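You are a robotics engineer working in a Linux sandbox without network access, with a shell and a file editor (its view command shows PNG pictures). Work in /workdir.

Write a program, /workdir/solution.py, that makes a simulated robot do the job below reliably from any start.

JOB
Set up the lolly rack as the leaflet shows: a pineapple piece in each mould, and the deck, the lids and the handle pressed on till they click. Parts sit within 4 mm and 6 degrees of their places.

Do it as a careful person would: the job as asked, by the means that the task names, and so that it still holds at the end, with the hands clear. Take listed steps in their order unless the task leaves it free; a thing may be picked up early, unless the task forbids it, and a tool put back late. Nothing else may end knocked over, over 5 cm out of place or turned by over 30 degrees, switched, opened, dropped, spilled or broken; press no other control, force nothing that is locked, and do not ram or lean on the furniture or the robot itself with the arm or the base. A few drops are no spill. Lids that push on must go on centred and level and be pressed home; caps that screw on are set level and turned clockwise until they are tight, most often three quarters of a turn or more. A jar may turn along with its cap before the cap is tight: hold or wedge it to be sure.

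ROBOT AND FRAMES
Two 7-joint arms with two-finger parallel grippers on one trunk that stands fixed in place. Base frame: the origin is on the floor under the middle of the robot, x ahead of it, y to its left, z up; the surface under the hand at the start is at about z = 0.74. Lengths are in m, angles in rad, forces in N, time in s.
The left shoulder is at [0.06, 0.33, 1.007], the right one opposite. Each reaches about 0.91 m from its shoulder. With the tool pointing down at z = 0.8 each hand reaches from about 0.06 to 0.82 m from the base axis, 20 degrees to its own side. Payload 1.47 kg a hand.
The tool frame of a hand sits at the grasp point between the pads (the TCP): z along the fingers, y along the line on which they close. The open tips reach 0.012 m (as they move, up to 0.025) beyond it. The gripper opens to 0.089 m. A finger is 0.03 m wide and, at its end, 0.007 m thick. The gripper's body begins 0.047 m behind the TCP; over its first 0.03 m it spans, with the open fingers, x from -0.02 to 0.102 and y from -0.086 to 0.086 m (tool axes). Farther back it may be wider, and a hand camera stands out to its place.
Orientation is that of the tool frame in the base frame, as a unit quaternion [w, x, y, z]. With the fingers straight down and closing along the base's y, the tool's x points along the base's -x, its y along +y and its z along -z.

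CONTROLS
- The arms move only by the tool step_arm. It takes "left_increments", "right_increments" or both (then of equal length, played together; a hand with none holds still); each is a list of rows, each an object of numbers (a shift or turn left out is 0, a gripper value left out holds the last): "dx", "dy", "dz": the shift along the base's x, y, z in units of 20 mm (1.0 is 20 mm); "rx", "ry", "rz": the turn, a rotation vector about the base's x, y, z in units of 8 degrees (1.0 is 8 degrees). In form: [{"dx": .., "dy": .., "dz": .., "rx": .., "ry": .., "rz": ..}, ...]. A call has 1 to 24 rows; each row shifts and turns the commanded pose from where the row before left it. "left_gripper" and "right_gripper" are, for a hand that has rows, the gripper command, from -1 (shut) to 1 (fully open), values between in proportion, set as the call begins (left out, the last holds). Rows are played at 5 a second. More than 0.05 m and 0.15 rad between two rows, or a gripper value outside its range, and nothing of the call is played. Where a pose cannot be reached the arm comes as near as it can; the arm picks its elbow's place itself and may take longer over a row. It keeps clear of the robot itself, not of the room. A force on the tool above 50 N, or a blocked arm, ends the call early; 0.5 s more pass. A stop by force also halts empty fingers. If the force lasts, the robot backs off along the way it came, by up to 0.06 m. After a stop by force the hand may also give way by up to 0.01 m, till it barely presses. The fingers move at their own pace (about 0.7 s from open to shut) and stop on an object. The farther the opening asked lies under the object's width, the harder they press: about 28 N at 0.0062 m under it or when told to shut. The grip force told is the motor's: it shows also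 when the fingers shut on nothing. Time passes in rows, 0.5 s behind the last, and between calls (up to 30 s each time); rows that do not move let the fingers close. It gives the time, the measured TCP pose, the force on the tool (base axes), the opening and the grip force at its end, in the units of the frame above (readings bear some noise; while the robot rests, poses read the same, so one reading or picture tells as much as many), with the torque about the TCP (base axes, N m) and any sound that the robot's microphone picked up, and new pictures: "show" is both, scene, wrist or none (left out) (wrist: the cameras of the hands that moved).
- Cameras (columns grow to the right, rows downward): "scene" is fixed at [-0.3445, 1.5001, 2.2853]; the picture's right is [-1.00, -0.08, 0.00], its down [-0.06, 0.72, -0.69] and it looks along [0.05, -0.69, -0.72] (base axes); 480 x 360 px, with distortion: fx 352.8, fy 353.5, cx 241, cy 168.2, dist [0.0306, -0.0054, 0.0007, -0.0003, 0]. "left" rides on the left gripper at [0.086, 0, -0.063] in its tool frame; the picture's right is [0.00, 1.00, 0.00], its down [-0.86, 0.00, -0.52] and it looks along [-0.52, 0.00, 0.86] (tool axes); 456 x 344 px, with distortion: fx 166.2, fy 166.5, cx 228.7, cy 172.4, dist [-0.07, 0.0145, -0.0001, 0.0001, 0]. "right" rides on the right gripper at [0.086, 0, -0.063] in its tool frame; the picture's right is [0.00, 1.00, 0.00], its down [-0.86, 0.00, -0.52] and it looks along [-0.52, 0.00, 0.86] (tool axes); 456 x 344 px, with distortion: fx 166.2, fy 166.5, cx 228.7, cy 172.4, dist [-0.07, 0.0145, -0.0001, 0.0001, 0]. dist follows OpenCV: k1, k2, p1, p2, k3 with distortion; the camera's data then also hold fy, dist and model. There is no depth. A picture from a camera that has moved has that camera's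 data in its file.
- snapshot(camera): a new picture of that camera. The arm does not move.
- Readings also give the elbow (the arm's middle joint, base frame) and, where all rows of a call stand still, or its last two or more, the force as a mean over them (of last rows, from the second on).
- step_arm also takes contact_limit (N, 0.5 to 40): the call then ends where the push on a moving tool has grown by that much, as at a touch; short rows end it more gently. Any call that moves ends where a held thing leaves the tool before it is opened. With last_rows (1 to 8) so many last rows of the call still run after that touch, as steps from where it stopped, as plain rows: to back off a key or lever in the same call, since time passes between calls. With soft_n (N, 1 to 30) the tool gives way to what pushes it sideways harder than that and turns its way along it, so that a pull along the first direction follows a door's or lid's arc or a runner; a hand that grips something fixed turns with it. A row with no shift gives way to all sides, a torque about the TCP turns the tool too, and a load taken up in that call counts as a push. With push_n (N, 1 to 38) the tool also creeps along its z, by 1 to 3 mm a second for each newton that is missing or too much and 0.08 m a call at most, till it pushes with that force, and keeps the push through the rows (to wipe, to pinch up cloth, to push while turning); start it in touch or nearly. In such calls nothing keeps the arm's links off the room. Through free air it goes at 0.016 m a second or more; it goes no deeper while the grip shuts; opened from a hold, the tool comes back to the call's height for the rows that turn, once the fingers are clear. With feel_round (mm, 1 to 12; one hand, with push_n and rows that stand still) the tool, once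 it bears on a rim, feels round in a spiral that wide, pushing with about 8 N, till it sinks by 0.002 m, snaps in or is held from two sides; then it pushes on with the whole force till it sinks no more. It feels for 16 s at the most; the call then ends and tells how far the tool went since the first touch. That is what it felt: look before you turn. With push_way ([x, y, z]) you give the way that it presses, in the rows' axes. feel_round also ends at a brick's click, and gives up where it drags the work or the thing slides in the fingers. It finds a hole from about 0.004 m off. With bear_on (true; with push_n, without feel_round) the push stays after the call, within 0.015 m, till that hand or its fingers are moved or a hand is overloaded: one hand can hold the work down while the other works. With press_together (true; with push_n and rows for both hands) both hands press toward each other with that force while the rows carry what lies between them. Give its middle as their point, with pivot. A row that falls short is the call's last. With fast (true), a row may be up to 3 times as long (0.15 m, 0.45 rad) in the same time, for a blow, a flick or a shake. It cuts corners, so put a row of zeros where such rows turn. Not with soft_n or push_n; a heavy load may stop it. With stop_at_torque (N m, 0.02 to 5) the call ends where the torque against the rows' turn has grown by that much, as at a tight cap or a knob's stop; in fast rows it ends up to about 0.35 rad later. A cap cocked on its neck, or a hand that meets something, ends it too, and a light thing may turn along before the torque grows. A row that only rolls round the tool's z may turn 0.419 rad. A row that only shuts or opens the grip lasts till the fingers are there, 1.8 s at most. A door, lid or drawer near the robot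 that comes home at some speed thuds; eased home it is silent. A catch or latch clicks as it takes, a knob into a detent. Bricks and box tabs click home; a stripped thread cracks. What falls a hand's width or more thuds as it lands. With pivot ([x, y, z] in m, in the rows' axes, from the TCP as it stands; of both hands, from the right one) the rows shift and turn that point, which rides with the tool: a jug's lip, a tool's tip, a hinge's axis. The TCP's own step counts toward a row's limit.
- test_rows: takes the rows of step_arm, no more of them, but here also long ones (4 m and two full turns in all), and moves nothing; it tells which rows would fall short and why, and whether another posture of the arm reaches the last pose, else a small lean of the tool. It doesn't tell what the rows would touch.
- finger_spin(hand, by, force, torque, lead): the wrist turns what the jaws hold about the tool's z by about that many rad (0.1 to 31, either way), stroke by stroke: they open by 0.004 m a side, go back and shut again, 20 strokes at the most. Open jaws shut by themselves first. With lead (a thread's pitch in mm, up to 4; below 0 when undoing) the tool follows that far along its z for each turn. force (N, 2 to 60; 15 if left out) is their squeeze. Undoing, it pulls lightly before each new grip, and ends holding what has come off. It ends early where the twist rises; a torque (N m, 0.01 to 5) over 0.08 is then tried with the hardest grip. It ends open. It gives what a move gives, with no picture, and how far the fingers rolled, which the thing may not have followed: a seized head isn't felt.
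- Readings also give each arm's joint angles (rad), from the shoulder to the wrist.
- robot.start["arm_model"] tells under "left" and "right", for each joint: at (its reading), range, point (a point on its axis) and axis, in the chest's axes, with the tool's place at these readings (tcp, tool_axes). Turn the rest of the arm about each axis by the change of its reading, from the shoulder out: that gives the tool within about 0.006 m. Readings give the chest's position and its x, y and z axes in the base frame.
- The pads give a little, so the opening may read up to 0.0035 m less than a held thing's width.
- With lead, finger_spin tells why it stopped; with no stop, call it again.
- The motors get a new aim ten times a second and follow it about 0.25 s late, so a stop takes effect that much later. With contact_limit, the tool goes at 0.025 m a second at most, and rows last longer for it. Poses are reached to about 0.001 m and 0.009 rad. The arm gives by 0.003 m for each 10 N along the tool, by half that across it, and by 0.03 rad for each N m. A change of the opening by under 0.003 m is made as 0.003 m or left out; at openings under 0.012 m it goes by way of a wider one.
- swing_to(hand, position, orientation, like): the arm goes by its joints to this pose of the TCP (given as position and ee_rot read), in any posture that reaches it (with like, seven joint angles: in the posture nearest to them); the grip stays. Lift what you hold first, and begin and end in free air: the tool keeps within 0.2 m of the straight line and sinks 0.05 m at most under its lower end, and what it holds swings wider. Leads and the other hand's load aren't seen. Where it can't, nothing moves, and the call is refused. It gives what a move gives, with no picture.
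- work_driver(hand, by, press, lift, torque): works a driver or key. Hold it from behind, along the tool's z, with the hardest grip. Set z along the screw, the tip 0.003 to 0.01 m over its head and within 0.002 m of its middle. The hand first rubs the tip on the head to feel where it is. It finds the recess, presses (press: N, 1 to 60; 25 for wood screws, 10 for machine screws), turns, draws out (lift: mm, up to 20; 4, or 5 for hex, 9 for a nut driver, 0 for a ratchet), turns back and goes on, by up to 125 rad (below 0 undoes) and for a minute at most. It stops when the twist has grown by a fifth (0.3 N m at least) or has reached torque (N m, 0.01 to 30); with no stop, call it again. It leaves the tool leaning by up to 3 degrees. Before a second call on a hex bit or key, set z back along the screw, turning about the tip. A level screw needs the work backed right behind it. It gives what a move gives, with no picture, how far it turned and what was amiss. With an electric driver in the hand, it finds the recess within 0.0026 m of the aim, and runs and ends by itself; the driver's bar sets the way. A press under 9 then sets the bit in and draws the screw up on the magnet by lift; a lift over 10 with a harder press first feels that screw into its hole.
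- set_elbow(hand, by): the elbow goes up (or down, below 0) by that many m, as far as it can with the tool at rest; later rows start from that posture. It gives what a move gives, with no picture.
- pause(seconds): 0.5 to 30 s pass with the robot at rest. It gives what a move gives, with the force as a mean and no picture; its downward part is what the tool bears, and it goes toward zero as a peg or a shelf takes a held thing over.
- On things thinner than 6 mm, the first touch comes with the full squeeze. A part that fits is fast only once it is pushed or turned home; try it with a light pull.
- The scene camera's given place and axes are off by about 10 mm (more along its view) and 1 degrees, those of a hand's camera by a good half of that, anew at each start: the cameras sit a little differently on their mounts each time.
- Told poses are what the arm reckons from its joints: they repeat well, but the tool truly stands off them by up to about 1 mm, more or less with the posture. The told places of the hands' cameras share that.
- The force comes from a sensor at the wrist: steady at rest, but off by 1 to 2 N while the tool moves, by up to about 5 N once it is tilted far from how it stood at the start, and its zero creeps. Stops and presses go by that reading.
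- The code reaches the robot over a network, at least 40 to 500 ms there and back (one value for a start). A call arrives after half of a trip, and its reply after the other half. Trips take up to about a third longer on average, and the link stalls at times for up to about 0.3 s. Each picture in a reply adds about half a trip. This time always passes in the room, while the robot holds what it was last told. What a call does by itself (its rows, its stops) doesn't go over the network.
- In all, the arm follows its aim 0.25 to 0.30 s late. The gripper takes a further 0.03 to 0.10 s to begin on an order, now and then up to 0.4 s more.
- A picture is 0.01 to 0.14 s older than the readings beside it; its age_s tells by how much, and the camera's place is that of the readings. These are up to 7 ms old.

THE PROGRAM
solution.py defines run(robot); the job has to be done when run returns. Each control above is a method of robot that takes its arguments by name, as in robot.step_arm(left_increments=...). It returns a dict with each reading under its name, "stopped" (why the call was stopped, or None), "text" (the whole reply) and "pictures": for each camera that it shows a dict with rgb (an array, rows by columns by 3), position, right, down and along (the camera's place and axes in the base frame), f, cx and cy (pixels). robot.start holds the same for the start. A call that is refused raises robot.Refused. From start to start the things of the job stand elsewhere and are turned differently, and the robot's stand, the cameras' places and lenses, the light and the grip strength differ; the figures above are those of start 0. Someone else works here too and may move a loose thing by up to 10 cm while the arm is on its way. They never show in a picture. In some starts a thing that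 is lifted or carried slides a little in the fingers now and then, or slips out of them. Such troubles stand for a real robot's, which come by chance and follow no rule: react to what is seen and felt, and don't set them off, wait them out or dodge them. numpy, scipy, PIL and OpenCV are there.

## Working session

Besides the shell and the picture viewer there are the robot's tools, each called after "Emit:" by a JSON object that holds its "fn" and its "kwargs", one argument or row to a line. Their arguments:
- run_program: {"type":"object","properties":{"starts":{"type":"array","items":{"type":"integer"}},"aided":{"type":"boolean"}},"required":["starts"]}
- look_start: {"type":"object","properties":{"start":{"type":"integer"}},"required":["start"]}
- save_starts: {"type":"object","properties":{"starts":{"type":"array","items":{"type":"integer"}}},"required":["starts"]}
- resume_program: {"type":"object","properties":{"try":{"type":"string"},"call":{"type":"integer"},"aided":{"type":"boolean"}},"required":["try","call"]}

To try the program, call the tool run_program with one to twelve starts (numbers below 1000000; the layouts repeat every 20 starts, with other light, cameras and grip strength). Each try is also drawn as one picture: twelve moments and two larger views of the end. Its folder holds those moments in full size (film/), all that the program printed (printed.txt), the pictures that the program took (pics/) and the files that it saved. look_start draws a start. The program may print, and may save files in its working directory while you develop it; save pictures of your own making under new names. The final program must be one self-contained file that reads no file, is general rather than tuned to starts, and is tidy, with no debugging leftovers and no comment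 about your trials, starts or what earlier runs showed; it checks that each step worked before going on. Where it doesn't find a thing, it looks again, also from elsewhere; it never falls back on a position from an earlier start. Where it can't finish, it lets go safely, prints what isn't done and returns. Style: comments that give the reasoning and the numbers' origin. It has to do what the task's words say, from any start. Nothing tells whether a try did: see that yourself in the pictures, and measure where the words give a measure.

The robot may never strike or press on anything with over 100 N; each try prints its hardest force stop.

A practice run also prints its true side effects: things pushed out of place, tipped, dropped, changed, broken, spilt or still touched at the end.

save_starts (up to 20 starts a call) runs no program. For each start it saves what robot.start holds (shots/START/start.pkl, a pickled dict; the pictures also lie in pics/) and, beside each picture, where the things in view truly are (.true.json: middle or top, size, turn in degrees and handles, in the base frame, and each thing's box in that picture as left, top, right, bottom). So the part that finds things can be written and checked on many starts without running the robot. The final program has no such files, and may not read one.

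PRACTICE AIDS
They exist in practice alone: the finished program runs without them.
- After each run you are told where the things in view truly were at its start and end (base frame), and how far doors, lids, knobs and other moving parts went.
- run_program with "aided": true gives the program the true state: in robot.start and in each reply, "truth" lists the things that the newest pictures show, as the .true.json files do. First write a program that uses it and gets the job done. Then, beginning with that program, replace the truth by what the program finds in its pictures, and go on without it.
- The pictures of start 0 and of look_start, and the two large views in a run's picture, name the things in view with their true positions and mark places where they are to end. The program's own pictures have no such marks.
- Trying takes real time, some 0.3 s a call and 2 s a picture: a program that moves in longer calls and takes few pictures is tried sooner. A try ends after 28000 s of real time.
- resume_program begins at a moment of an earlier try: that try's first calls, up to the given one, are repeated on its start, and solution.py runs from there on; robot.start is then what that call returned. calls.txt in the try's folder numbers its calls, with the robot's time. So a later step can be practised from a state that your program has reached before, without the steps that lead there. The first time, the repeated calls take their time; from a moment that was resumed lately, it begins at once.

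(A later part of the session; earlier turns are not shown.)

Emit:
{"fn": "run_program", "kwargs": {
  "starts": [20,21,22,23,24,25,26,27,28,29,30,31]
}}

```text
start 20: the program ran to its end; ended at 222 s after 118 calls; force stops 0; side effects: none; picture: runs/013_start20/film.png
truly, at the start (base frame, m): lolly rack base middle [0.547, 0.223, 0.772], turned -88.0 degrees; tall lolly mould middle [0.637, 0.594, 0.786], turned -90.0 degrees; pineapple piece middle [0.367, 0.257, 0.752], turned -89.0 degrees; tall lolly mould middle [0.637, 0.512, 0.786], turned -90.0 degrees; pineapple piece middle [0.367, 0.195, 0.752], turned 97.0 degrees; tall lolly mould middle [0.696, 0.548, 0.782], turned 56.0 degrees; pineapple piece middle [0.368, 0.14, 0.752], turned -98.0 degrees; tall lolly mould middle [0.577, 0.594, 0.786], turned -90.0 degrees; pineapple piece middle [0.409, 0.259, 0.752], turned 98.0 degrees; tall lolly mould middle [0.577, 0.512, 0.786], turned -90.0 degrees; pineapple piece middle [0.409, 0.195, 0.752], turned -91.0 degrees; tall lolly mould middle [0.577, 0.43, 0.786], turned -90.0 degrees; pineapple piece middle [0.41, 0.139, 0.752], turned 86.0 degrees; rack deck middle [0.479, 0.512, 0.754], turned -90.0 degrees; stick lid middle [0.57, -0.007, 0.792], turned -85.0 degrees; stick lid middle [0.537, -0.146, 0.763], turned -152.0 degrees
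truly, at the end (base frame, m): lolly rack base middle [0.547, 0.223, 0.772], turned -88.0 degrees; tall lolly mould middle [0.637, 0.594, 0.786], turned -90.0 degrees; pineapple piece middle [0.367, 0.257, 0.752], turned -89.0 degrees; tall lolly mould middle [0.637, 0.512, 0.786], turned -90.0 degrees; pineapple piece middle [0.367, 0.195, 0.752], turned 97.0 degrees; tall lolly mould middle [0.696, 0.548, 0.782], turned 56.0 degrees; pineapple piece middle [0.368, 0.14, 0.752], turned -98.0 degrees; tall lolly mould middle [0.577, 0.594, 0.786], turned -90.0 degrees; pineapple piece middle [0.409, 0.259, 0.752], turned 98.0 degrees; tall lolly mould middle [0.577, 0.512, 0.786], turned -90.0 degrees; pineapple piece middle [0.409, 0.195, 0.752], turned -91.0 degrees; tall lolly mould middle [0.577, 0.43, 0.786], turned -90.0 degrees; pineapple piece middle [0.41, 0.139, 0.752], turned 86.0 degrees; rack deck middle [0.479, 0.512, 0.754], turned -90.0 degrees; stick lid middle [0.57, -0.007, 0.792], turned -85.0 degrees; stick lid middle [0.537, -0.146, 0.763], turned -152.0 degrees

start 21: the program ran to its end; ended at 0 s after 0 calls; force stops 0; side effects: none; picture: runs/013_start21/film.png
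truly, at the start (base frame, m): lolly rack base middle [0.662, 0.159, 0.772], turned -93.0 degrees; tall lolly mould middle [0.738, 0.532, 0.786], turned -90.0 degrees; pineapple piece middle [0.493, 0.213, 0.752], turned -92.0 degrees; tall lolly mould middle [0.738, 0.45, 0.786], turned -90.0 degrees; pineapple piece middle [0.491, 0.15, 0.752], turned 94.0 degrees; tall lolly mould middle [0.848, 0.468, 0.782], turned 5.0 degrees; pineapple piece middle [0.489, 0.095, 0.752], turned -101.0 degrees; tall lolly mould middle [0.678, 0.532, 0.786], turned -90.0 degrees; pineapple piece middle [0.535, 0.212, 0.752], turned 95.0 degrees; tall lolly mould middle [0.678, 0.45, 0.786], turned -90.0 degrees; pineapple piece middle [0.533, 0.148, 0.752], turned -93.0 degrees; tall lolly mould middle [0.678, 0.368, 0.786], turned -90.0 degrees; pineapple piece middle [0.531, 0.093, 0.752], turned 83.0 degrees; rack deck middle [0.58, 0.45, 0.754], turned -90.0 degrees; stick lid middle [0.667, -0.063, 0.792], turned -91.0 degrees; stick lid middle [0.442, -0.161, 0.755], turned 3.0 degrees
truly, at the end (base frame, m): lolly rack base middle [0.662, 0.159, 0.772], turned -93.0 degrees; tall lolly mould middle [0.738, 0.532, 0.786], turned -90.0 degrees; pineapple piece middle [0.493, 0.213, 0.752], turned -92.0 degrees; tall lolly mould middle [0.738, 0.45, 0.786], turned -90.0 degrees; pineapple piece middle [0.491, 0.15, 0.752], turned 94.0 degrees; tall lolly mould middle [0.848, 0.468, 0.782], turned 5.0 degrees; pineapple piece middle [0.489, 0.095, 0.752], turned -101.0 degrees; tall lolly mould middle [0.678, 0.532, 0.786], turned -90.0 degrees; pineapple piece middle [0.535, 0.212, 0.752], turned 95.0 degrees; tall lolly mould middle [0.678, 0.45, 0.786], turned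 -90.0 degrees; pineapple piece middle [0.533, 0.148, 0.752], turned -93.0 degrees; tall lolly mould middle [0.678, 0.368, 0.786], turned -90.0 degrees; pineapple piece middle [0.531, 0.093, 0.752], turned 83.0 degrees; rack deck middle [0.58, 0.45, 0.754], turned -90.0 degrees; stick lid middle [0.667, -0.063, 0.792], turned -91.0 degrees; stick lid middle [0.442, -0.161, 0.755], turned 3.0 degrees
Traceback (most recent call last):
  File "solution.py", line 1050, in run
    work(robot)
    ~~~~^^^^^^^
  File "solution.py", line 1076, in work
    s = survey(robot); L, R = s.left, s.right
  File "solution.py", line 1060, in survey
    s.deck = s.add(DECK, search(V[:1], DECK, TABLE + .004, cell=.005)[0])
                         ~~~~~~~~~~~~~~~~~~~~~~~~~~~~~~~~~~~~~~~~~~~~^^^
IndexError: list index out of range

start 22: the program ran to its end; ended at 210 s after 106 calls; force stops 0; side effects: none; picture: runs/013_start22/film.png
truly, at the start (base frame, m): lolly rack base middle [0.606, 0.135, 0.772], turned -93.0 degrees; tall lolly mould middle [0.695, 0.509, 0.786], turned -92.0 degrees; pineapple piece middle [0.402, 0.199, 0.752], turned -91.0 degrees; tall lolly mould middle [0.693, 0.427, 0.786], turned -92.0 degrees; pineapple piece middle [0.401, 0.136, 0.752], turned 95.0 degrees; tall lolly mould middle [0.817, 0.438, 0.782], turned 35.0 degrees; pineapple piece middle [0.401, 0.081, 0.752], turned -100.0 degrees; tall lolly mould middle [0.635, 0.511, 0.786], turned -92.0 degrees; pineapple piece middle [0.444, 0.199, 0.752], turned 96.0 degrees; tall lolly mould middle [0.633, 0.429, 0.786], turned -92.0 degrees; pineapple piece middle [0.443, 0.135, 0.752], turned -92.0 degrees; tall lolly mould middle [0.63, 0.347, 0.786], turned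 -92.0 degrees; pineapple piece middle [0.443, 0.08, 0.752], turned 84.0 degrees; rack deck middle [0.535, 0.432, 0.754], turned -92.0 degrees; stick lid middle [0.62, -0.072, 0.792], turned -92.0 degrees; stick lid middle [0.617, -0.154, 0.792], turned -92.0 degrees
truly, at the end (base frame, m): lolly rack base middle [0.606, 0.135, 0.772], turned -93.0 degrees; tall lolly mould middle [0.695, 0.509, 0.786], turned -92.0 degrees; pineapple piece middle [0.402, 0.199, 0.752], turned -91.0 degrees; tall lolly mould middle [0.693, 0.427, 0.786], turned -92.0 degrees; tall lolly mould middle [0.817, 0.438, 0.782], turned 35.0 degrees; tall lolly mould middle [0.635, 0.511, 0.786], turned -92.0 degrees; pineapple piece middle [0.444, 0.199, 0.752], turned 96.0 degrees; tall lolly mould middle [0.633, 0.429, 0.786], turned -92.0 degrees; pineapple piece middle [0.443, 0.135, 0.752], turned -92.0 degrees; tall lolly mould middle [0.63, 0.347, 0.786], turned -92.0 degrees; rack deck middle [0.535, 0.432, 0.754], turned -92.0 degrees; stick lid middle [0.617, -0.154, 0.792], turned -92.0 degrees; stick lid middle [0.537, -0.273, 0.792], turned -169.0 degrees; stick lid middle [0.53, -0.07, 0.792], turned -92.0 degrees; stick lid middle [0.401, -0.147, 0.761], turned 3.0 degrees; stick lid middle [0.473, -0.196, 0.763], turned 118.0 degrees

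start 23: the program ran to its end; ended at 182 s after 103 calls; force stops 0; side effects: none; picture: runs/013_start23/film.png
truly, at the start (base frame, m): lolly rack base middle [0.546, 0.034, 0.772], turned -92.0 degrees; tall lolly mould middle [0.638, 0.432, 0.786], turned -90.0 degrees; pineapple piece middle [0.383, 0.089, 0.752], turned -101.0 degrees; tall lolly mould middle [0.638, 0.35, 0.786], turned -90.0 degrees; pineapple piece middle [0.371, 0.028, 0.752], turned 85.0 degrees; tall lolly mould middle [0.701, 0.311, 0.782], turned 102.0 degrees; pineapple piece middle [0.36, -0.026, 0.752], turned -110.0 degrees; tall lolly mould middle [0.578, 0.432, 0.786], turned -90.0 degrees; pineapple piece middle [0.424, 0.082, 0.752], turned 86.0 degrees; tall lolly mould middle [0.578, 0.35, 0.786], turned -90.0 degrees; pineapple piece middle [0.412, 0.02, 0.752], turned -103.0 degrees; tall lolly mould middle [0.578, 0.268, 0.786], turned -90.0 degrees; pineapple piece middle [0.401, -0.035, 0.752], turned 74.0 degrees; rack deck middle [0.48, 0.35, 0.754], turned -90.0 degrees; stick lid middle [0.56, -0.168, 0.792], turned -90.0 degrees; stick lid middle [0.385, -0.397, 0.761], turned -107.0 degrees
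truly, at the end (base frame, m): lolly rack base middle [0.546, 0.034, 0.772], turned -92.0 degrees; tall lolly mould middle [0.638, 0.432, 0.786], turned -90.0 degrees; tall lolly mould middle [0.638, 0.35, 0.786], turned -90.0 degrees; pineapple piece middle [0.371, 0.028, 0.752], turned 85.0 degrees; tall lolly mould middle [0.701, 0.311, 0.782], turned 102.0 degrees; pineapple piece middle [0.36, -0.026, 0.752], turned -110.0 degrees; tall lolly mould middle [0.578, 0.432, 0.786], turned -90.0 degrees; pineapple piece middle [0.424, 0.082, 0.752], turned 86.0 degrees; tall lolly mould middle [0.578, 0.35, 0.786], turned -90.0 degrees; pineapple piece middle [0.412, 0.02, 0.752], turned -103.0 degrees; tall lolly mould middle [0.578, 0.268, 0.786], turned -90.0 degrees; pineapple piece middle [0.401, -0.035, 0.752], turned 74.0 degrees; rack deck middle [0.48, 0.35, 0.754], turned -90.0 degrees; stick lid middle [0.56, -0.168, 0.792], turned -90.0 degrees; stick lid middle [0.385, -0.397, 0.761], turned -107.0 degrees; stick lid middle [0.664, -0.294, 0.765], turned -83.0 degrees

start 24: the program ran to its end; ended at 230 s after 139 calls; force stops 0; side effects: none; picture: runs/013_start24/film.png
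truly, at the start (base frame, m): lolly rack base middle [0.647, 0.127, 0.772], turned -90.0 degrees; tall lolly mould middle [0.738, 0.482, 0.786], turned -90.0 degrees; pineapple piece middle [0.472, 0.14, 0.752], turned -93.0 degrees; tall lolly mould middle [0.738, 0.4, 0.786], turned -90.0 degrees; pineapple piece middle [0.468, 0.077, 0.752], turned 93.0 degrees; tall lolly mould middle [0.88, 0.397, 0.782], turned 16.0 degrees; pineapple piece middle [0.465, 0.022, 0.752], turned -102.0 degrees; tall lolly mould middle [0.678, 0.482, 0.786], turned -90.0 degrees; pineapple piece middle [0.514, 0.138, 0.752], turned 94.0 degrees; tall lolly mould middle [0.678, 0.4, 0.786], turned -90.0 degrees; pineapple piece middle [0.51, 0.075, 0.752], turned -95.0 degrees; tall lolly mould middle [0.678, 0.318, 0.786], turned -90.0 degrees; pineapple piece middle [0.507, 0.019, 0.752], turned 82.0 degrees; rack deck middle [0.58, 0.4, 0.754], turned -90.0 degrees; stick lid middle [0.666, -0.112, 0.792], turned -89.0 degrees; stick lid middle [0.667, -0.194, 0.792], turned -89.0 degrees
truly, at the end (base frame, m): lolly rack base middle [0.647, 0.127, 0.772], turned -90.0 degrees; tall lolly mould middle [0.738, 0.482, 0.786], turned -90.0 degrees; pineapple piece middle [0.472, 0.14, 0.752], turned -93.0 degrees; tall lolly mould middle [0.738, 0.4, 0.786], turned -90.0 degrees; pineapple piece middle [0.468, 0.077, 0.752], turned 93.0 degrees; tall lolly mould middle [0.88, 0.397, 0.782], turned 16.0 degrees; pineapple piece middle [0.465, 0.022, 0.752], turned -102.0 degrees; tall lolly mould middle [0.678, 0.482, 0.786], turned -90.0 degrees; pineapple piece middle [0.514, 0.138, 0.752], turned 94.0 degrees; tall lolly mould middle [0.678, 0.4, 0.786], turned -90.0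 degrees; pineapple piece middle [0.51, 0.075, 0.752], turned -95.0 degrees; tall lolly mould middle [0.678, 0.318, 0.786], turned -90.0 degrees; pineapple piece middle [0.507, 0.019, 0.752], turned 82.0 degrees; rack deck middle [0.58, 0.4, 0.754], turned -90.0 degrees; stick lid middle [0.666, -0.112, 0.792], turned -89.0 degrees; stick lid middle [0.667, -0.194, 0.792], turned -89.0 degrees

start 25: the program ran to its end; ended at 163 s after 115 calls; force stops 0; side effects: none; picture: runs/013_start25/film.png
truly, at the start (base frame, m): lolly rack base middle [0.589, 0.225, 0.772], turned -87.0 degrees; tall lolly mould middle [0.691, 0.614, 0.786], turned -88.0 degrees; pineapple piece middle [0.41, 0.273, 0.752], turned -90.0 degrees; tall lolly mould middle [0.693, 0.532, 0.786], turned -88.0 degrees; pineapple piece middle [0.41, 0.21, 0.752], turned 96.0 degrees; tall lolly mould middle [0.844, 0.558, 0.782], turned -128.0 degrees; pineapple piece middle [0.411, 0.155, 0.752], turned -99.0 degrees; tall lolly mould middle [0.631, 0.612, 0.786], turned -88.0 degrees; pineapple piece middle [0.452, 0.274, 0.752], turned 98.0 degrees; tall lolly mould middle [0.633, 0.53, 0.786], turned -88.0 degrees; pineapple piece middle [0.452, 0.21, 0.752], turned -91.0 degrees; tall lolly mould middle [0.636, 0.448, 0.786], turned -88.0 degrees; pineapple piece middle [0.453, 0.155, 0.752], turned 86.0 degrees; rack deck middle [0.535, 0.527, 0.754], turned -88.0 degrees; stick lid middle [0.61, 0.032, 0.792], turned -90.0 degrees; stick lid middle [0.542, -0.042, 0.791], turned 67.0 degrees
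truly, at the end (base frame, m): lolly rack base middle [0.589, 0.225, 0.772], turned -87.0 degrees; tall lolly mould middle [0.691, 0.614, 0.786], turned -88.0 degrees; pineapple piece middle [0.41, 0.273, 0.752], turned -90.0 degrees; tall lolly mould middle [0.693, 0.532, 0.786], turned -88.0 degrees; pineapple piece middle [0.41, 0.21, 0.752], turned 96.0 degrees; tall lolly mould middle [0.844, 0.558, 0.782], turned -128.0 degrees; pineapple piece middle [0.411, 0.155, 0.752], turned -99.0 degrees; tall lolly mould middle [0.631, 0.612, 0.786], turned -88.0 degrees; pineapple piece middle [0.452, 0.274, 0.752], turned 98.0 degrees; tall lolly mould middle [0.633, 0.53, 0.786], turned -88.0 degrees; pineapple piece middle [0.452, 0.21, 0.752], turned -91.0 degrees; tall lolly mould middle [0.636, 0.448, 0.786], turned -88.0 degrees; pineapple piece middle [0.453, 0.155, 0.752], turned 86.0 degrees; rack deck middle [0.535, 0.527, 0.754], turned -88.0 degrees; stick lid middle [0.61, 0.032, 0.792], turned -90.0 degrees; stick lid middle [0.542, -0.042, 0.791], turned 67.0 degrees

start 26: the program ran to its end; ended at 138 s after 88 calls; force stops 0; side effects: none; picture: runs/013_start26/film.png
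truly, at the start (base frame, m): lolly rack base middle [0.601, 0.136, 0.772], turned -86.0 degrees; tall lolly mould middle [0.688, 0.532, 0.786], turned -90.0 degrees; pineapple piece middle [0.416, 0.179, 0.752], turned -96.0 degrees; tall lolly mould middle [0.688, 0.45, 0.786], turned -90.0 degrees; pineapple piece middle [0.409, 0.116, 0.752], turned 90.0 degrees; tall lolly mould middle [0.783, 0.49, 0.782], turned -16.0 degrees; pineapple piece middle [0.404, 0.061, 0.752], turned -105.0 degrees; tall lolly mould middle [0.628, 0.532, 0.786], turned -90.0 degrees; pineapple piece middle [0.457, 0.175, 0.752], turned 91.0 degrees; tall lolly mould middle [0.628, 0.45, 0.786], turned -90.0 degrees; pineapple piece middle [0.451, 0.112, 0.752], turned -97.0 degrees; tall lolly mould middle [0.628, 0.368, 0.786], turned -90.0 degrees; pineapple piece middle [0.445, 0.057, 0.752], turned 79.0 degrees; rack deck middle [0.53, 0.45, 0.754], turned -90.0 degrees; stick lid middle [0.61, -0.068, 0.792], turned -90.0 degrees; stick lid middle [0.61, -0.15, 0.792], turned -90.0 degrees
truly, at the end (base frame, m): lolly rack base middle [0.601, 0.136, 0.772], turned -86.0 degrees; tall lolly mould middle [0.688, 0.532, 0.786], turned -90.0 degrees; pineapple piece middle [0.416, 0.179, 0.752], turned -96.0 degrees; tall lolly mould middle [0.688, 0.45, 0.786], turned -90.0 degrees; tall lolly mould middle [0.783, 0.49, 0.782], turned -16.0 degrees; tall lolly mould middle [0.628, 0.532, 0.786], turned -90.0 degrees; pineapple piece middle [0.457, 0.175, 0.752], turned 91.0 degrees; tall lolly mould middle [0.628, 0.45, 0.786], turned -90.0 degrees; pineapple piece middle [0.451, 0.112, 0.752], turned -97.0 degrees; tall lolly mould middle [0.628, 0.368, 0.786], turned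 -90.0 degrees; rack deck middle [0.53, 0.45, 0.754], turned -90.0 degrees; stick lid middle [0.61, -0.068, 0.792], turned -90.0 degrees; stick lid middle [0.61, -0.15, 0.792], turned -90.0 degrees; stick lid middle [0.61, -0.232, 0.792], turned -90.0 degrees; stick lid middle [0.52, -0.068, 0.792], turned -90.0 degrees; stick lid middle [0.447, -0.295, 0.759], turned 130.0 degrees

start 27: the program ran to its end; ended at 0 s after 0 calls; force stops 0; side effects: none; picture: runs/013_start27/film.png
truly, at the start (base frame, m): lolly rack base middle [0.551, 0.2, 0.772], turned -88.0 degrees; tall lolly mould middle [0.638, 0.582, 0.786], turned -90.0 degrees; pineapple piece middle [0.381, 0.266, 0.752], turned -90.0 degrees; tall lolly mould middle [0.638, 0.5, 0.786], turned -90.0 degrees; pineapple piece middle [0.381, 0.203, 0.752], turned 96.0 degrees; tall lolly mould middle [0.776, 0.47, 0.782], turned -119.0 degrees; pineapple piece middle [0.381, 0.148, 0.752], turned -99.0 degrees; tall lolly mould middle [0.578, 0.582, 0.786], turned -90.0 degrees; pineapple piece middle [0.423, 0.267, 0.752], turned 97.0 degrees; tall lolly mould middle [0.578, 0.5, 0.786], turned -90.0 degrees; pineapple piece middle [0.423, 0.203, 0.752], turned -91.0 degrees; tall lolly mould middle [0.578, 0.418, 0.786], turned -90.0 degrees; pineapple piece middle [0.423, 0.147, 0.752], turned 85.0 degrees; rack deck middle [0.48, 0.5, 0.754], turned -90.0 degrees; stick lid middle [0.568, -0.003, 0.792], turned -90.0 degrees; stick lid middle [0.521, -0.155, 0.765], turned -152.0 degrees
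truly, at the end (base frame, m): lolly rack base middle [0.551, 0.2, 0.772], turned -88.0 degrees; tall lolly mould middle [0.638, 0.582, 0.786], turned -90.0 degrees; pineapple piece middle [0.381, 0.266, 0.752], turned -90.0 degrees; tall lolly mould middle [0.638, 0.5, 0.786], turned -90.0 degrees; pineapple piece middle [0.381, 0.203, 0.752], turned 96.0 degrees; tall lolly mould middle [0.776, 0.47, 0.782], turned -119.0 degrees; pineapple piece middle [0.381, 0.148, 0.752], turned -99.0 degrees; tall lolly mould middle [0.578, 0.582, 0.786], turned -90.0 degrees; pineapple piece middle [0.423, 0.267, 0.752], turned 97.0 degrees; tall lolly mould middle [0.578, 0.5, 0.786], turned -90.0 degrees; pineapple piece middle [0.423, 0.203, 0.752], turned -91.0 degrees; tall lolly mould middle [0.578, 0.418, 0.786], turned -90.0 degrees; pineapple piece middle [0.423, 0.147, 0.752], turned 85.0 degrees; rack deck middle [0.48, 0.5, 0.754], turned -90.0 degrees; stick lid middle [0.568, -0.003, 0.792], turned -90.0 degrees; stick lid middle [0.521, -0.155, 0.765], turned -152.0 degrees
Traceback (most recent call last):
  File "solution.py", line 1050, in run
    work(robot)
    ~~~~^^^^^^^
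  File "solution.py", line 1076, in work
    s = survey(robot); L, R = s.left, s.right
  File "solution.py", line 1061, in survey
    s.base = s.add(BASE, search(V[:1], BASE, TABLE, cell=.005)[0])
                         ~~~~~~~~~~~~~~~~~~~~~~~~~~~~~~~~~~~~~^^^
IndexError: list index out of range

start 28: the program ran to its end; ended at 156 s after 124 calls; force stops 0; side effects: none; picture: runs/013_start28/film.png
truly, at the start (base frame, m): lolly rack base middle [0.509, 0.149, 0.772], turned -89.0 degrees; tall lolly mould middle [0.593, 0.524, 0.786], turned -90.0 degrees; pineapple piece middle [0.315, 0.233, 0.752], turned -88.0 degrees; tall lolly mould middle [0.593, 0.442, 0.786], turned -90.0 degrees; pineapple piece middle [0.318, 0.171, 0.752], turned 98.0 degrees; tall lolly mould middle [0.593, 0.36, 0.786], turned -90.0 degrees; pineapple piece middle [0.32, 0.116, 0.752], turned -97.0 degrees; tall lolly mould middle [0.533, 0.524, 0.786], turned -90.0 degrees; pineapple piece middle [0.357, 0.236, 0.752], turned 99.0 degrees; tall lolly mould middle [0.533, 0.442, 0.786], turned -90.0 degrees; pineapple piece middle [0.36, 0.172, 0.752], turned -89.0 degrees; tall lolly mould middle [0.754, 0.435, 0.782], turned 152.0 degrees; pineapple piece middle [0.362, 0.117, 0.752], turned 87.0 degrees; rack deck middle [0.435, 0.442, 0.754], turned -90.0 degrees; stick lid middle [0.518, -0.052, 0.792], turned -86.0 degrees; stick lid middle [0.524, -0.134, 0.792], turned -86.0 degrees
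truly, at the end (base frame, m): lolly rack base middle [0.509, 0.149, 0.772], turned -89.0 degrees; tall lolly mould middle [0.593, 0.524, 0.786], turned -90.0 degrees; pineapple piece middle [0.315, 0.233, 0.752], turned -88.0 degrees; tall lolly mould middle [0.593, 0.442, 0.786], turned -90.0 degrees; pineapple piece middle [0.318, 0.171, 0.752], turned 98.0 degrees; tall lolly mould middle [0.593, 0.36, 0.786], turned -90.0 degrees; pineapple piece middle [0.32, 0.116, 0.752], turned -97.0 degrees; tall lolly mould middle [0.533, 0.524, 0.786], turned -90.0 degrees; pineapple piece middle [0.357, 0.236, 0.752], turned 99.0 degrees; tall lolly mould middle [0.533, 0.442, 0.786], turned -90.0 degrees; pineapple piece middle [0.36, 0.172, 0.752], turned -89.0 degrees; tall lolly mould middle [0.754, 0.435, 0.782], turned 152.0 degrees; pineapple piece middle [0.362, 0.117, 0.752], turned 87.0 degrees; rack deck middle [0.435, 0.442, 0.754], turned -90.0 degrees; stick lid middle [0.518, -0.052, 0.792], turned -86.0 degrees; stick lid middle [0.524, -0.134, 0.792], turned -86.0 degrees

start 29: the program ran to its end; ended at 208 s after 131 calls; force stops 0; side effects: none; picture: runs/013_start29/film.png
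truly, at the start (base frame, m): lolly rack base middle [0.606, 0.213, 0.772], turned -89.0 degrees; tall lolly mould middle [0.688, 0.582, 0.786], turned -90.0 degrees; pineapple piece middle [0.444, 0.261, 0.752], turned -92.0 degrees; tall lolly mould middle [0.688, 0.5, 0.786], turned -90.0 degrees; pineapple piece middle [0.442, 0.198, 0.752], turned 94.0 degrees; tall lolly mould middle [0.784, 0.512, 0.782], turned 90.0 degrees; pineapple piece middle [0.44, 0.143, 0.752], turned -101.0 degrees; tall lolly mould middle [0.628, 0.582, 0.786], turned -90.0 degrees; pineapple piece middle [0.486, 0.261, 0.752], turned 95.0 degrees; tall lolly mould middle [0.628, 0.5, 0.786], turned -90.0 degrees; pineapple piece middle [0.484, 0.197, 0.752], turned -93.0 degrees; tall lolly mould middle [0.844, 0.552, 0.782], turned 119.0 degrees; pineapple piece middle [0.482, 0.141, 0.752], turned 83.0 degrees; rack deck middle [0.53, 0.5, 0.754], turned -90.0 degrees; stick lid middle [0.621, -0.042, 0.792], turned -85.0 degrees; stick lid middle [0.58, -0.146, 0.759], turned 33.0 degrees
truly, at the end (base frame, m): lolly rack base middle [0.606, 0.213, 0.772], turned -89.0 degrees; tall lolly mould middle [0.688, 0.582, 0.786], turned -90.0 degrees; pineapple piece middle [0.444, 0.261, 0.752], turned -92.0 degrees; tall lolly mould middle [0.688, 0.5, 0.786], turned -90.0 degrees; tall lolly mould middle [0.784, 0.512, 0.782], turned 90.0 degrees; tall lolly mould middle [0.628, 0.582, 0.786], turned -90.0 degrees; pineapple piece middle [0.486, 0.261, 0.752], turned 95.0 degrees; tall lolly mould middle [0.628, 0.5, 0.786], turned -90.0 degrees; pineapple piece middle [0.484, 0.197, 0.752], turned -93.0 degrees; tall lolly mould middle [0.844, 0.552, 0.782], turned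 119.0 degrees; rack deck middle [0.53, 0.5, 0.754], turned -90.0 degrees; stick lid middle [0.621, -0.042, 0.792], turned -85.0 degrees; carrying handle middle [0.708, -0.117, 0.795], turned -85.0 degrees; lid tray middle [0.609, -0.125, 0.767], turned -85.0 degrees; lolly rack leaflet middle [0.87, 0.2, 0.873], turned -90.0 degrees; long fruit dish middle [0.463, 0.2, 0.744], turned -92.0 degrees

start 30: the program ran to its end; ended at 192 s after 134 calls; force stops 0; side effects: none; picture: runs/013_start30/film.png
truly, at the start (base frame, m): lolly rack base middle [0.658, 0.14, 0.772], turned -90.0 degrees; tall lolly mould middle [0.738, 0.532, 0.786], turned -90.0 degrees; pineapple piece middle [0.476, 0.196, 0.752], turned -82.0 degrees; tall lolly mould middle [0.738, 0.45, 0.786], turned -90.0 degrees; pineapple piece middle [0.485, 0.134, 0.752], turned 104.0 degrees; tall lolly mould middle [0.88, 0.443, 0.782], turned 76.0 degrees; pineapple piece middle [0.493, 0.08, 0.752], turned -91.0 degrees; tall lolly mould middle [0.678, 0.532, 0.786], turned -90.0 degrees; pineapple piece middle [0.518, 0.203, 0.752], turned 105.0 degrees; tall lolly mould middle [0.678, 0.45, 0.786], turned -90.0 degrees; pineapple piece middle [0.527, 0.14, 0.752], turned -83.0 degrees; tall lolly mould middle [0.808, 0.463, 0.782], turned -10.0 degrees; pineapple piece middle [0.535, 0.085, 0.752], turned 93.0 degrees; rack deck middle [0.58, 0.45, 0.754], turned -90.0 degrees; stick lid middle [0.67, -0.059, 0.792], turned -88.0 degrees; stick lid middle [0.626, -0.139, 0.774], turned -78.0 degrees
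truly, at the end (base frame, m): lolly rack base middle [0.658, 0.14, 0.772], turned -90.0 degrees; tall lolly mould middle [0.738, 0.532, 0.786], turned -90.0 degrees; pineapple piece middle [0.476, 0.196, 0.752], turned -82.0 degrees; tall lolly mould middle [0.738, 0.45, 0.786], turned -90.0 degrees; pineapple piece middle [0.485, 0.134, 0.752], turned 104.0 degrees; tall lolly mould middle [0.88, 0.443, 0.782], turned 76.0 degrees; pineapple piece middle [0.493, 0.08, 0.752], turned -91.0 degrees; tall lolly mould middle [0.678, 0.532, 0.786], turned -90.0 degrees; pineapple piece middle [0.518, 0.203, 0.752], turned 105.0 degrees; tall lolly mould middle [0.678, 0.45, 0.786], turned -90.0 degrees; pineapple piece middle [0.527, 0.14, 0.752], turned -83.0 degrees; tall lolly mould middle [0.808, 0.463, 0.782], turned -10.0 degrees; pineapple piece middle [0.535, 0.085, 0.752], turned 93.0 degrees; rack deck middle [0.58, 0.45, 0.754], turned -90.0 degrees; stick lid middle [0.67, -0.059, 0.792], turned -88.0 degrees; stick lid middle [0.626, -0.139, 0.774], turned -78.0 degrees

start 31: the program ran to its end; ended at 171 s after 106 calls; force stops 0; side effects: none; picture: runs/013_start31/film.png
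truly, at the start (base frame, m): lolly rack base middle [0.512, 0.201, 0.772], turned -92.0 degrees; tall lolly mould middle [0.588, 0.582, 0.786], turned -90.0 degrees; pineapple piece middle [0.342, 0.263, 0.752], turned -88.0 degrees; tall lolly mould middle [0.588, 0.5, 0.786], turned -90.0 degrees; pineapple piece middle [0.344, 0.2, 0.752], turned 98.0 degrees; tall lolly mould middle [0.684, 0.509, 0.782], turned -112.0 degrees; pineapple piece middle [0.346, 0.145, 0.752], turned -97.0 degrees; tall lolly mould middle [0.528, 0.582, 0.786], turned -90.0 degrees; pineapple piece middle [0.384, 0.265, 0.752], turned 99.0 degrees; tall lolly mould middle [0.528, 0.5, 0.786], turned -90.0 degrees; pineapple piece middle [0.386, 0.202, 0.752], turned -89.0 degrees; tall lolly mould middle [0.528, 0.418, 0.786], turned -90.0 degrees; pineapple piece middle [0.388, 0.146, 0.752], turned 87.0 degrees; rack deck middle [0.43, 0.5, 0.754], turned -90.0 degrees; stick lid middle [0.51, -0.018, 0.792], turned -90.0 degrees; stick lid middle [0.51, -0.1, 0.792], turned -90.0 degrees
truly, at the end (base frame, m): lolly rack base middle [0.512, 0.201, 0.772], turned -92.0 degrees; tall lolly mould middle [0.588, 0.582, 0.786], turned -90.0 degrees; pineapple piece middle [0.342, 0.263, 0.752], turned -88.0 degrees; tall lolly mould middle [0.588, 0.5, 0.786], turned -90.0 degrees; pineapple piece middle [0.344, 0.2, 0.752], turned 98.0 degrees; tall lolly mould middle [0.684, 0.509, 0.782], turned -112.0 degrees; pineapple piece middle [0.346, 0.145, 0.752], turned -97.0 degrees; tall lolly mould middle [0.528, 0.582, 0.786], turned -90.0 degrees; pineapple piece middle [0.384, 0.265, 0.752], turned 99.0 degrees; tall lolly mould middle [0.528, 0.5, 0.786], turned -90.0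 degrees; pineapple piece middle [0.386, 0.202, 0.752], turned -89.0 degrees; tall lolly mould middle [0.528, 0.418, 0.786], turned -90.0 degrees; pineapple piece middle [0.388, 0.146, 0.752], turned 87.0 degrees; rack deck middle [0.43, 0.5, 0.754], turned -90.0 degrees; stick lid middle [0.51, -0.018, 0.792], turned -90.0 degrees; stick lid middle [0.51, -0.1, 0.792], turned -90.0 degrees
```

```bash
cd /workdir; for i in 20 22 23 24 25 26 28 29 30 31; do echo "== $i"; grep -v 'slot.* 0\.[0-4][0-9]* [0-9]*$\|slot.* 0\.0 ' runs/013_start$i/log.txt | sed 's/np.float64//g; s/array//g' | cut -c1-190 | grep -v '^\[7\] cal' | awk '/slot/{s=s" "$(NF-1)"/"$NF; z=$0; next} {print} END{print "slots",s}' | sed 's/\([0-9]\.[0-9][0-9][0-9]\)[0-9]*/\1/g' | grep -v calR; done; grep slot runs/013_start20/log.txt; python - <<'E'
import cv2,numpy as np,glob
f=[sorted(glob.glob(f'runs/013_start{i}/pics/*_{h}.png')) for i in (21,27) for h in ('left','right')];print(f)
cv2.imwrite('v/a.png',np.hstack([cv2.imread(x[0])[::-1,::-1] for x in f]))
E
```

```text
== 20
[7] leaflet (732.0 178.0 740.0 y-88.0 t0.0) (723.0 193.0 740.0 y-88.0 t0.0)
[17] holder (525.0 -95.0 740.0 y-84.0 t0.0) (531.5 -91.7 740.8 y-85.2 t0.5) 0.705 340
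[17] handle [-0.2, 125.6, 4.1, 0.4, -0.3, -0.1] 0.895 129
[17] clumps [([ 0.537, -0.285,  0.763]), ([ 0.395, -0.202,  0.761]), ([ 0.361, -0.092,  0.763]), ([ 0.534, -0.139,  0.764])]
[33] time 173.651 6.996
slots  0.94/241 0.92/208
== 22
[7] leaflet (780.0 142.0 740.0 y-92.0 t0.0) (783.0 136.0 740.0 y-92.0 t0.0)
[17] holder (560.0 -150.0 740.0 y-90.0 t0.0) (572.1 -151.6 741.3 y-91.7 t0.1) 0.629 391
[17] handle [0.1, 125.4, 3.5, -0.1, 0.2, -0.0] 0.832 254
[17] clumps [([ 0.525, -0.289,  0.79 ]), ([ 0.403, -0.15 ,  0.763]), ([ 0.476, -0.192,  0.765])]
[29] time 162.046 6.599
slots  0.94/248 0.96/257 0.91/229
== 23
[7] leaflet (732.0 34.0 740.0 y-100.0 t0.0) (729.0 34.0 740.0 y-98.0 t0.0)
[17] holder (505.0 -250.0 740.0 y-90.0 t0.0) (516.1 -250.6 741.0 y-90.1 t0.1) 0.626 331
[17] handle [0.1, 124.6, 4.3, 0.0, 0.1, 0.0] 0.724 166
[17] clumps [([ 0.391, -0.279,  0.761]), ([ 0.381, -0.395,  0.762]), ([ 0.654, -0.289,  0.773])]
[29] time 143.518 6.536
slots  0.94/259 0.92/216 0.93/251
== 24
[7] leaflet (798.0 58.0 740.0 y-92.0 t0.0) (807.0 61.0 740.0 y-90.0 t0.0)
[17] holder (600.0 -205.0 740.0 y-90.0 t0.0) (595.0 -197.2 739.6 y-87.7 t0.1) 0.043 27
[17] handle [-2.8, 124.9, 4.1, 0.5, -0.3, -0.2] 0.039 14
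[17] clumps [([ 0.669, -0.279,  0.791]), ([ 0.668, -0.193,  0.79 ]), ([ 0.667, -0.11 ,  0.793]), ([ 0.576, -0.111,  0.8  ]), ([ 0.495, -0.35 ,  0.763]), ([ 0.488, -0.191,  0.762]), ([ 0.371,
[37] time 177.252 7.143
slots 
== 25
[7] leaflet (780.0 202.0 740.0 y-96.0 t0.0) (786.0 193.0 740.0 y-98.0 t0.0)
[17] holder (550.0 -50.0 740.0 y-84.0 t0.0) (564.2 -50.1 740.1 y-89.8 t0.2) 0.685 361
[17] handle [0.2, 125.7, 4.0, 0.2, 0.0, -0.0] 0.804 218
[17] clumps [([ 0.717, -0.113,  0.765]), ([ 0.545, -0.041,  0.792]), ([ 0.5  , -0.148,  0.801]), ([ 0.439, -0.046,  0.76 ])]
[33] time 131.695 6.860
slots  0.88/204 0.86/153
== 26
[7] leaflet (792.0 136.0 740.0 y-100.0 t0.0) (774.0 127.0 740.0 y-94.0 t0.0)
[17] holder (550.0 -155.0 740.0 y-84.0 t0.0) (565.5 -149.9 740.3 y-89.9 t0.1) 0.633 345
[17] handle [0.2, 125.6, 3.9, 0.4, -0.1, -0.1] 0.863 189
[17] clumps [([ 0.454, -0.294,  0.762]), ([ 0.452, -0.187,  0.762])]
[25] time 110.937 5.697
slots  0.91/246 0.94/245 0.92/239 0.92/213
== 28
[7] leaflet (672.0 136.0 740.0 y-84.0 t0.0) (684.0 127.0 740.0 y-88.0 t0.0)
[17] holder (470.0 -130.0 740.0 y-84.0 t0.0) (477.9 -136.3 740.5 y-86.0 t0.1) 0.574 313
[17] handle [-0.1, 125.5, 3.5, 0.1, -0.0, 0.1] 0.855 260
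[17] clumps [([ 0.316, -0.136,  0.762]), ([ 0.335, -0.224,  0.761]), ([ 0.51 , -0.221,  0.804]), ([ 0.708, -0.03 ,  0.813]), ([0.709, 0.067, 0.825])]
[37] time 135.997 7.909
slots  0.95/240 0.94/257 0.94/254
== 29
[7] leaflet (774.0 202.0 740.0 y-88.0 t0.0) (774.0 199.0 740.0 y-90.0 t0.0)
[17] holder (575.0 -130.0 740.0 y-84.0 t0.0) (583.2 -126.3 740.4 y-84.8 t0.2) 0.644 410
[17] handle [0.3, 125.7, 4.7, 0.5, 0.0, 0.2] 0.868 358
[17] clumps [([ 0.572, -0.218,  0.798]), ([ 0.583, -0.151,  0.763]), ([ 0.5  , -0.208,  0.766]), ([ 0.41 , -0.144,  0.759]), ([0.795, 0.035, 0.819]), ([0.764, 0.05 , 0.801]), ([0.755, 0.06 ,
[37] time 170.551 7.760
slots  0.88/213 0.86/196
== 30
[7] leaflet (810.0 100.0 740.0 y-88.0 t0.0) (825.0 94.0 740.0 y-84.0 t0.0)
[17] holder (605.0 -155.0 740.0 y-84.0 t0.0) (628.9 -142.9 740.7 y-87.8 t0.1) 0.699 458
[17] handle [0.1, 125.2, 4.0, -0.1, -0.1, 0.0] 0.866 279
[17] clumps [([ 0.62 , -0.14 ,  0.776]), ([ 0.587, -0.272,  0.798]), ([ 0.437, -0.137,  0.763]), ([ 0.492, -0.282,  0.762]), ([ 0.851, -0.06 ,  0.813]), ([ 0.653, -0.073,  0.823]), ([ 0.696,
[37] time 156.803 7.606
slots  0.96/219 0.88/190
== 31
[7] leaflet (666.0 190.0 740.0 y-88.0 t0.0) (669.0 193.0 740.0 y-90.0 t0.0)
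[17] holder (455.0 -100.0 740.0 y-90.0 t0.0) (466.2 -99.4 740.4 y-90.1 t0.1) 0.620 346
[17] handle [0.2, 124.8, 4.0, -0.1, 0.0, 0.0] 0.839 215
[17] clumps [([ 0.378, -0.219,  0.78 ]), ([ 0.286, -0.094,  0.762]), ([ 0.4  , -0.27 ,  0.759])]
[29] time 135.469 6.518
slots  0.93/246 0.93/251 0.94/249
[17] slot -82 -45 [-82.3, -45.0, 59.8, 0.5, -1.4, -0.2] 0.94 241
[17] slot -82 45 [-82.4, 45.3, 60.4, 0.3, -0.8, -0.4] 0.92 208
[17] slot 0 -45 [-0.0, -45.5, 59.8, -0.1, 0.0, -0.1] 0.0 1
[17] slot 0 45 [0.0, 45.0, 60.0, 0.0, 0.0, 0.0] 0.0 0
[17] slot 82 -45 [81.7, -44.8, 59.9, -0.2, -0.5, -0.1] 0.0 1
[17] slot 82 45 [82.2, 44.9, 60.0, -0.1, 0.2, -0.2] 0.01 2
[['runs/013_start21/pics/000_left.png'], ['runs/013_start21/pics/000_right.png'], ['runs/013_start27/pics/000_left.png'], ['runs/013_start27/pics/000_right.png']]
```

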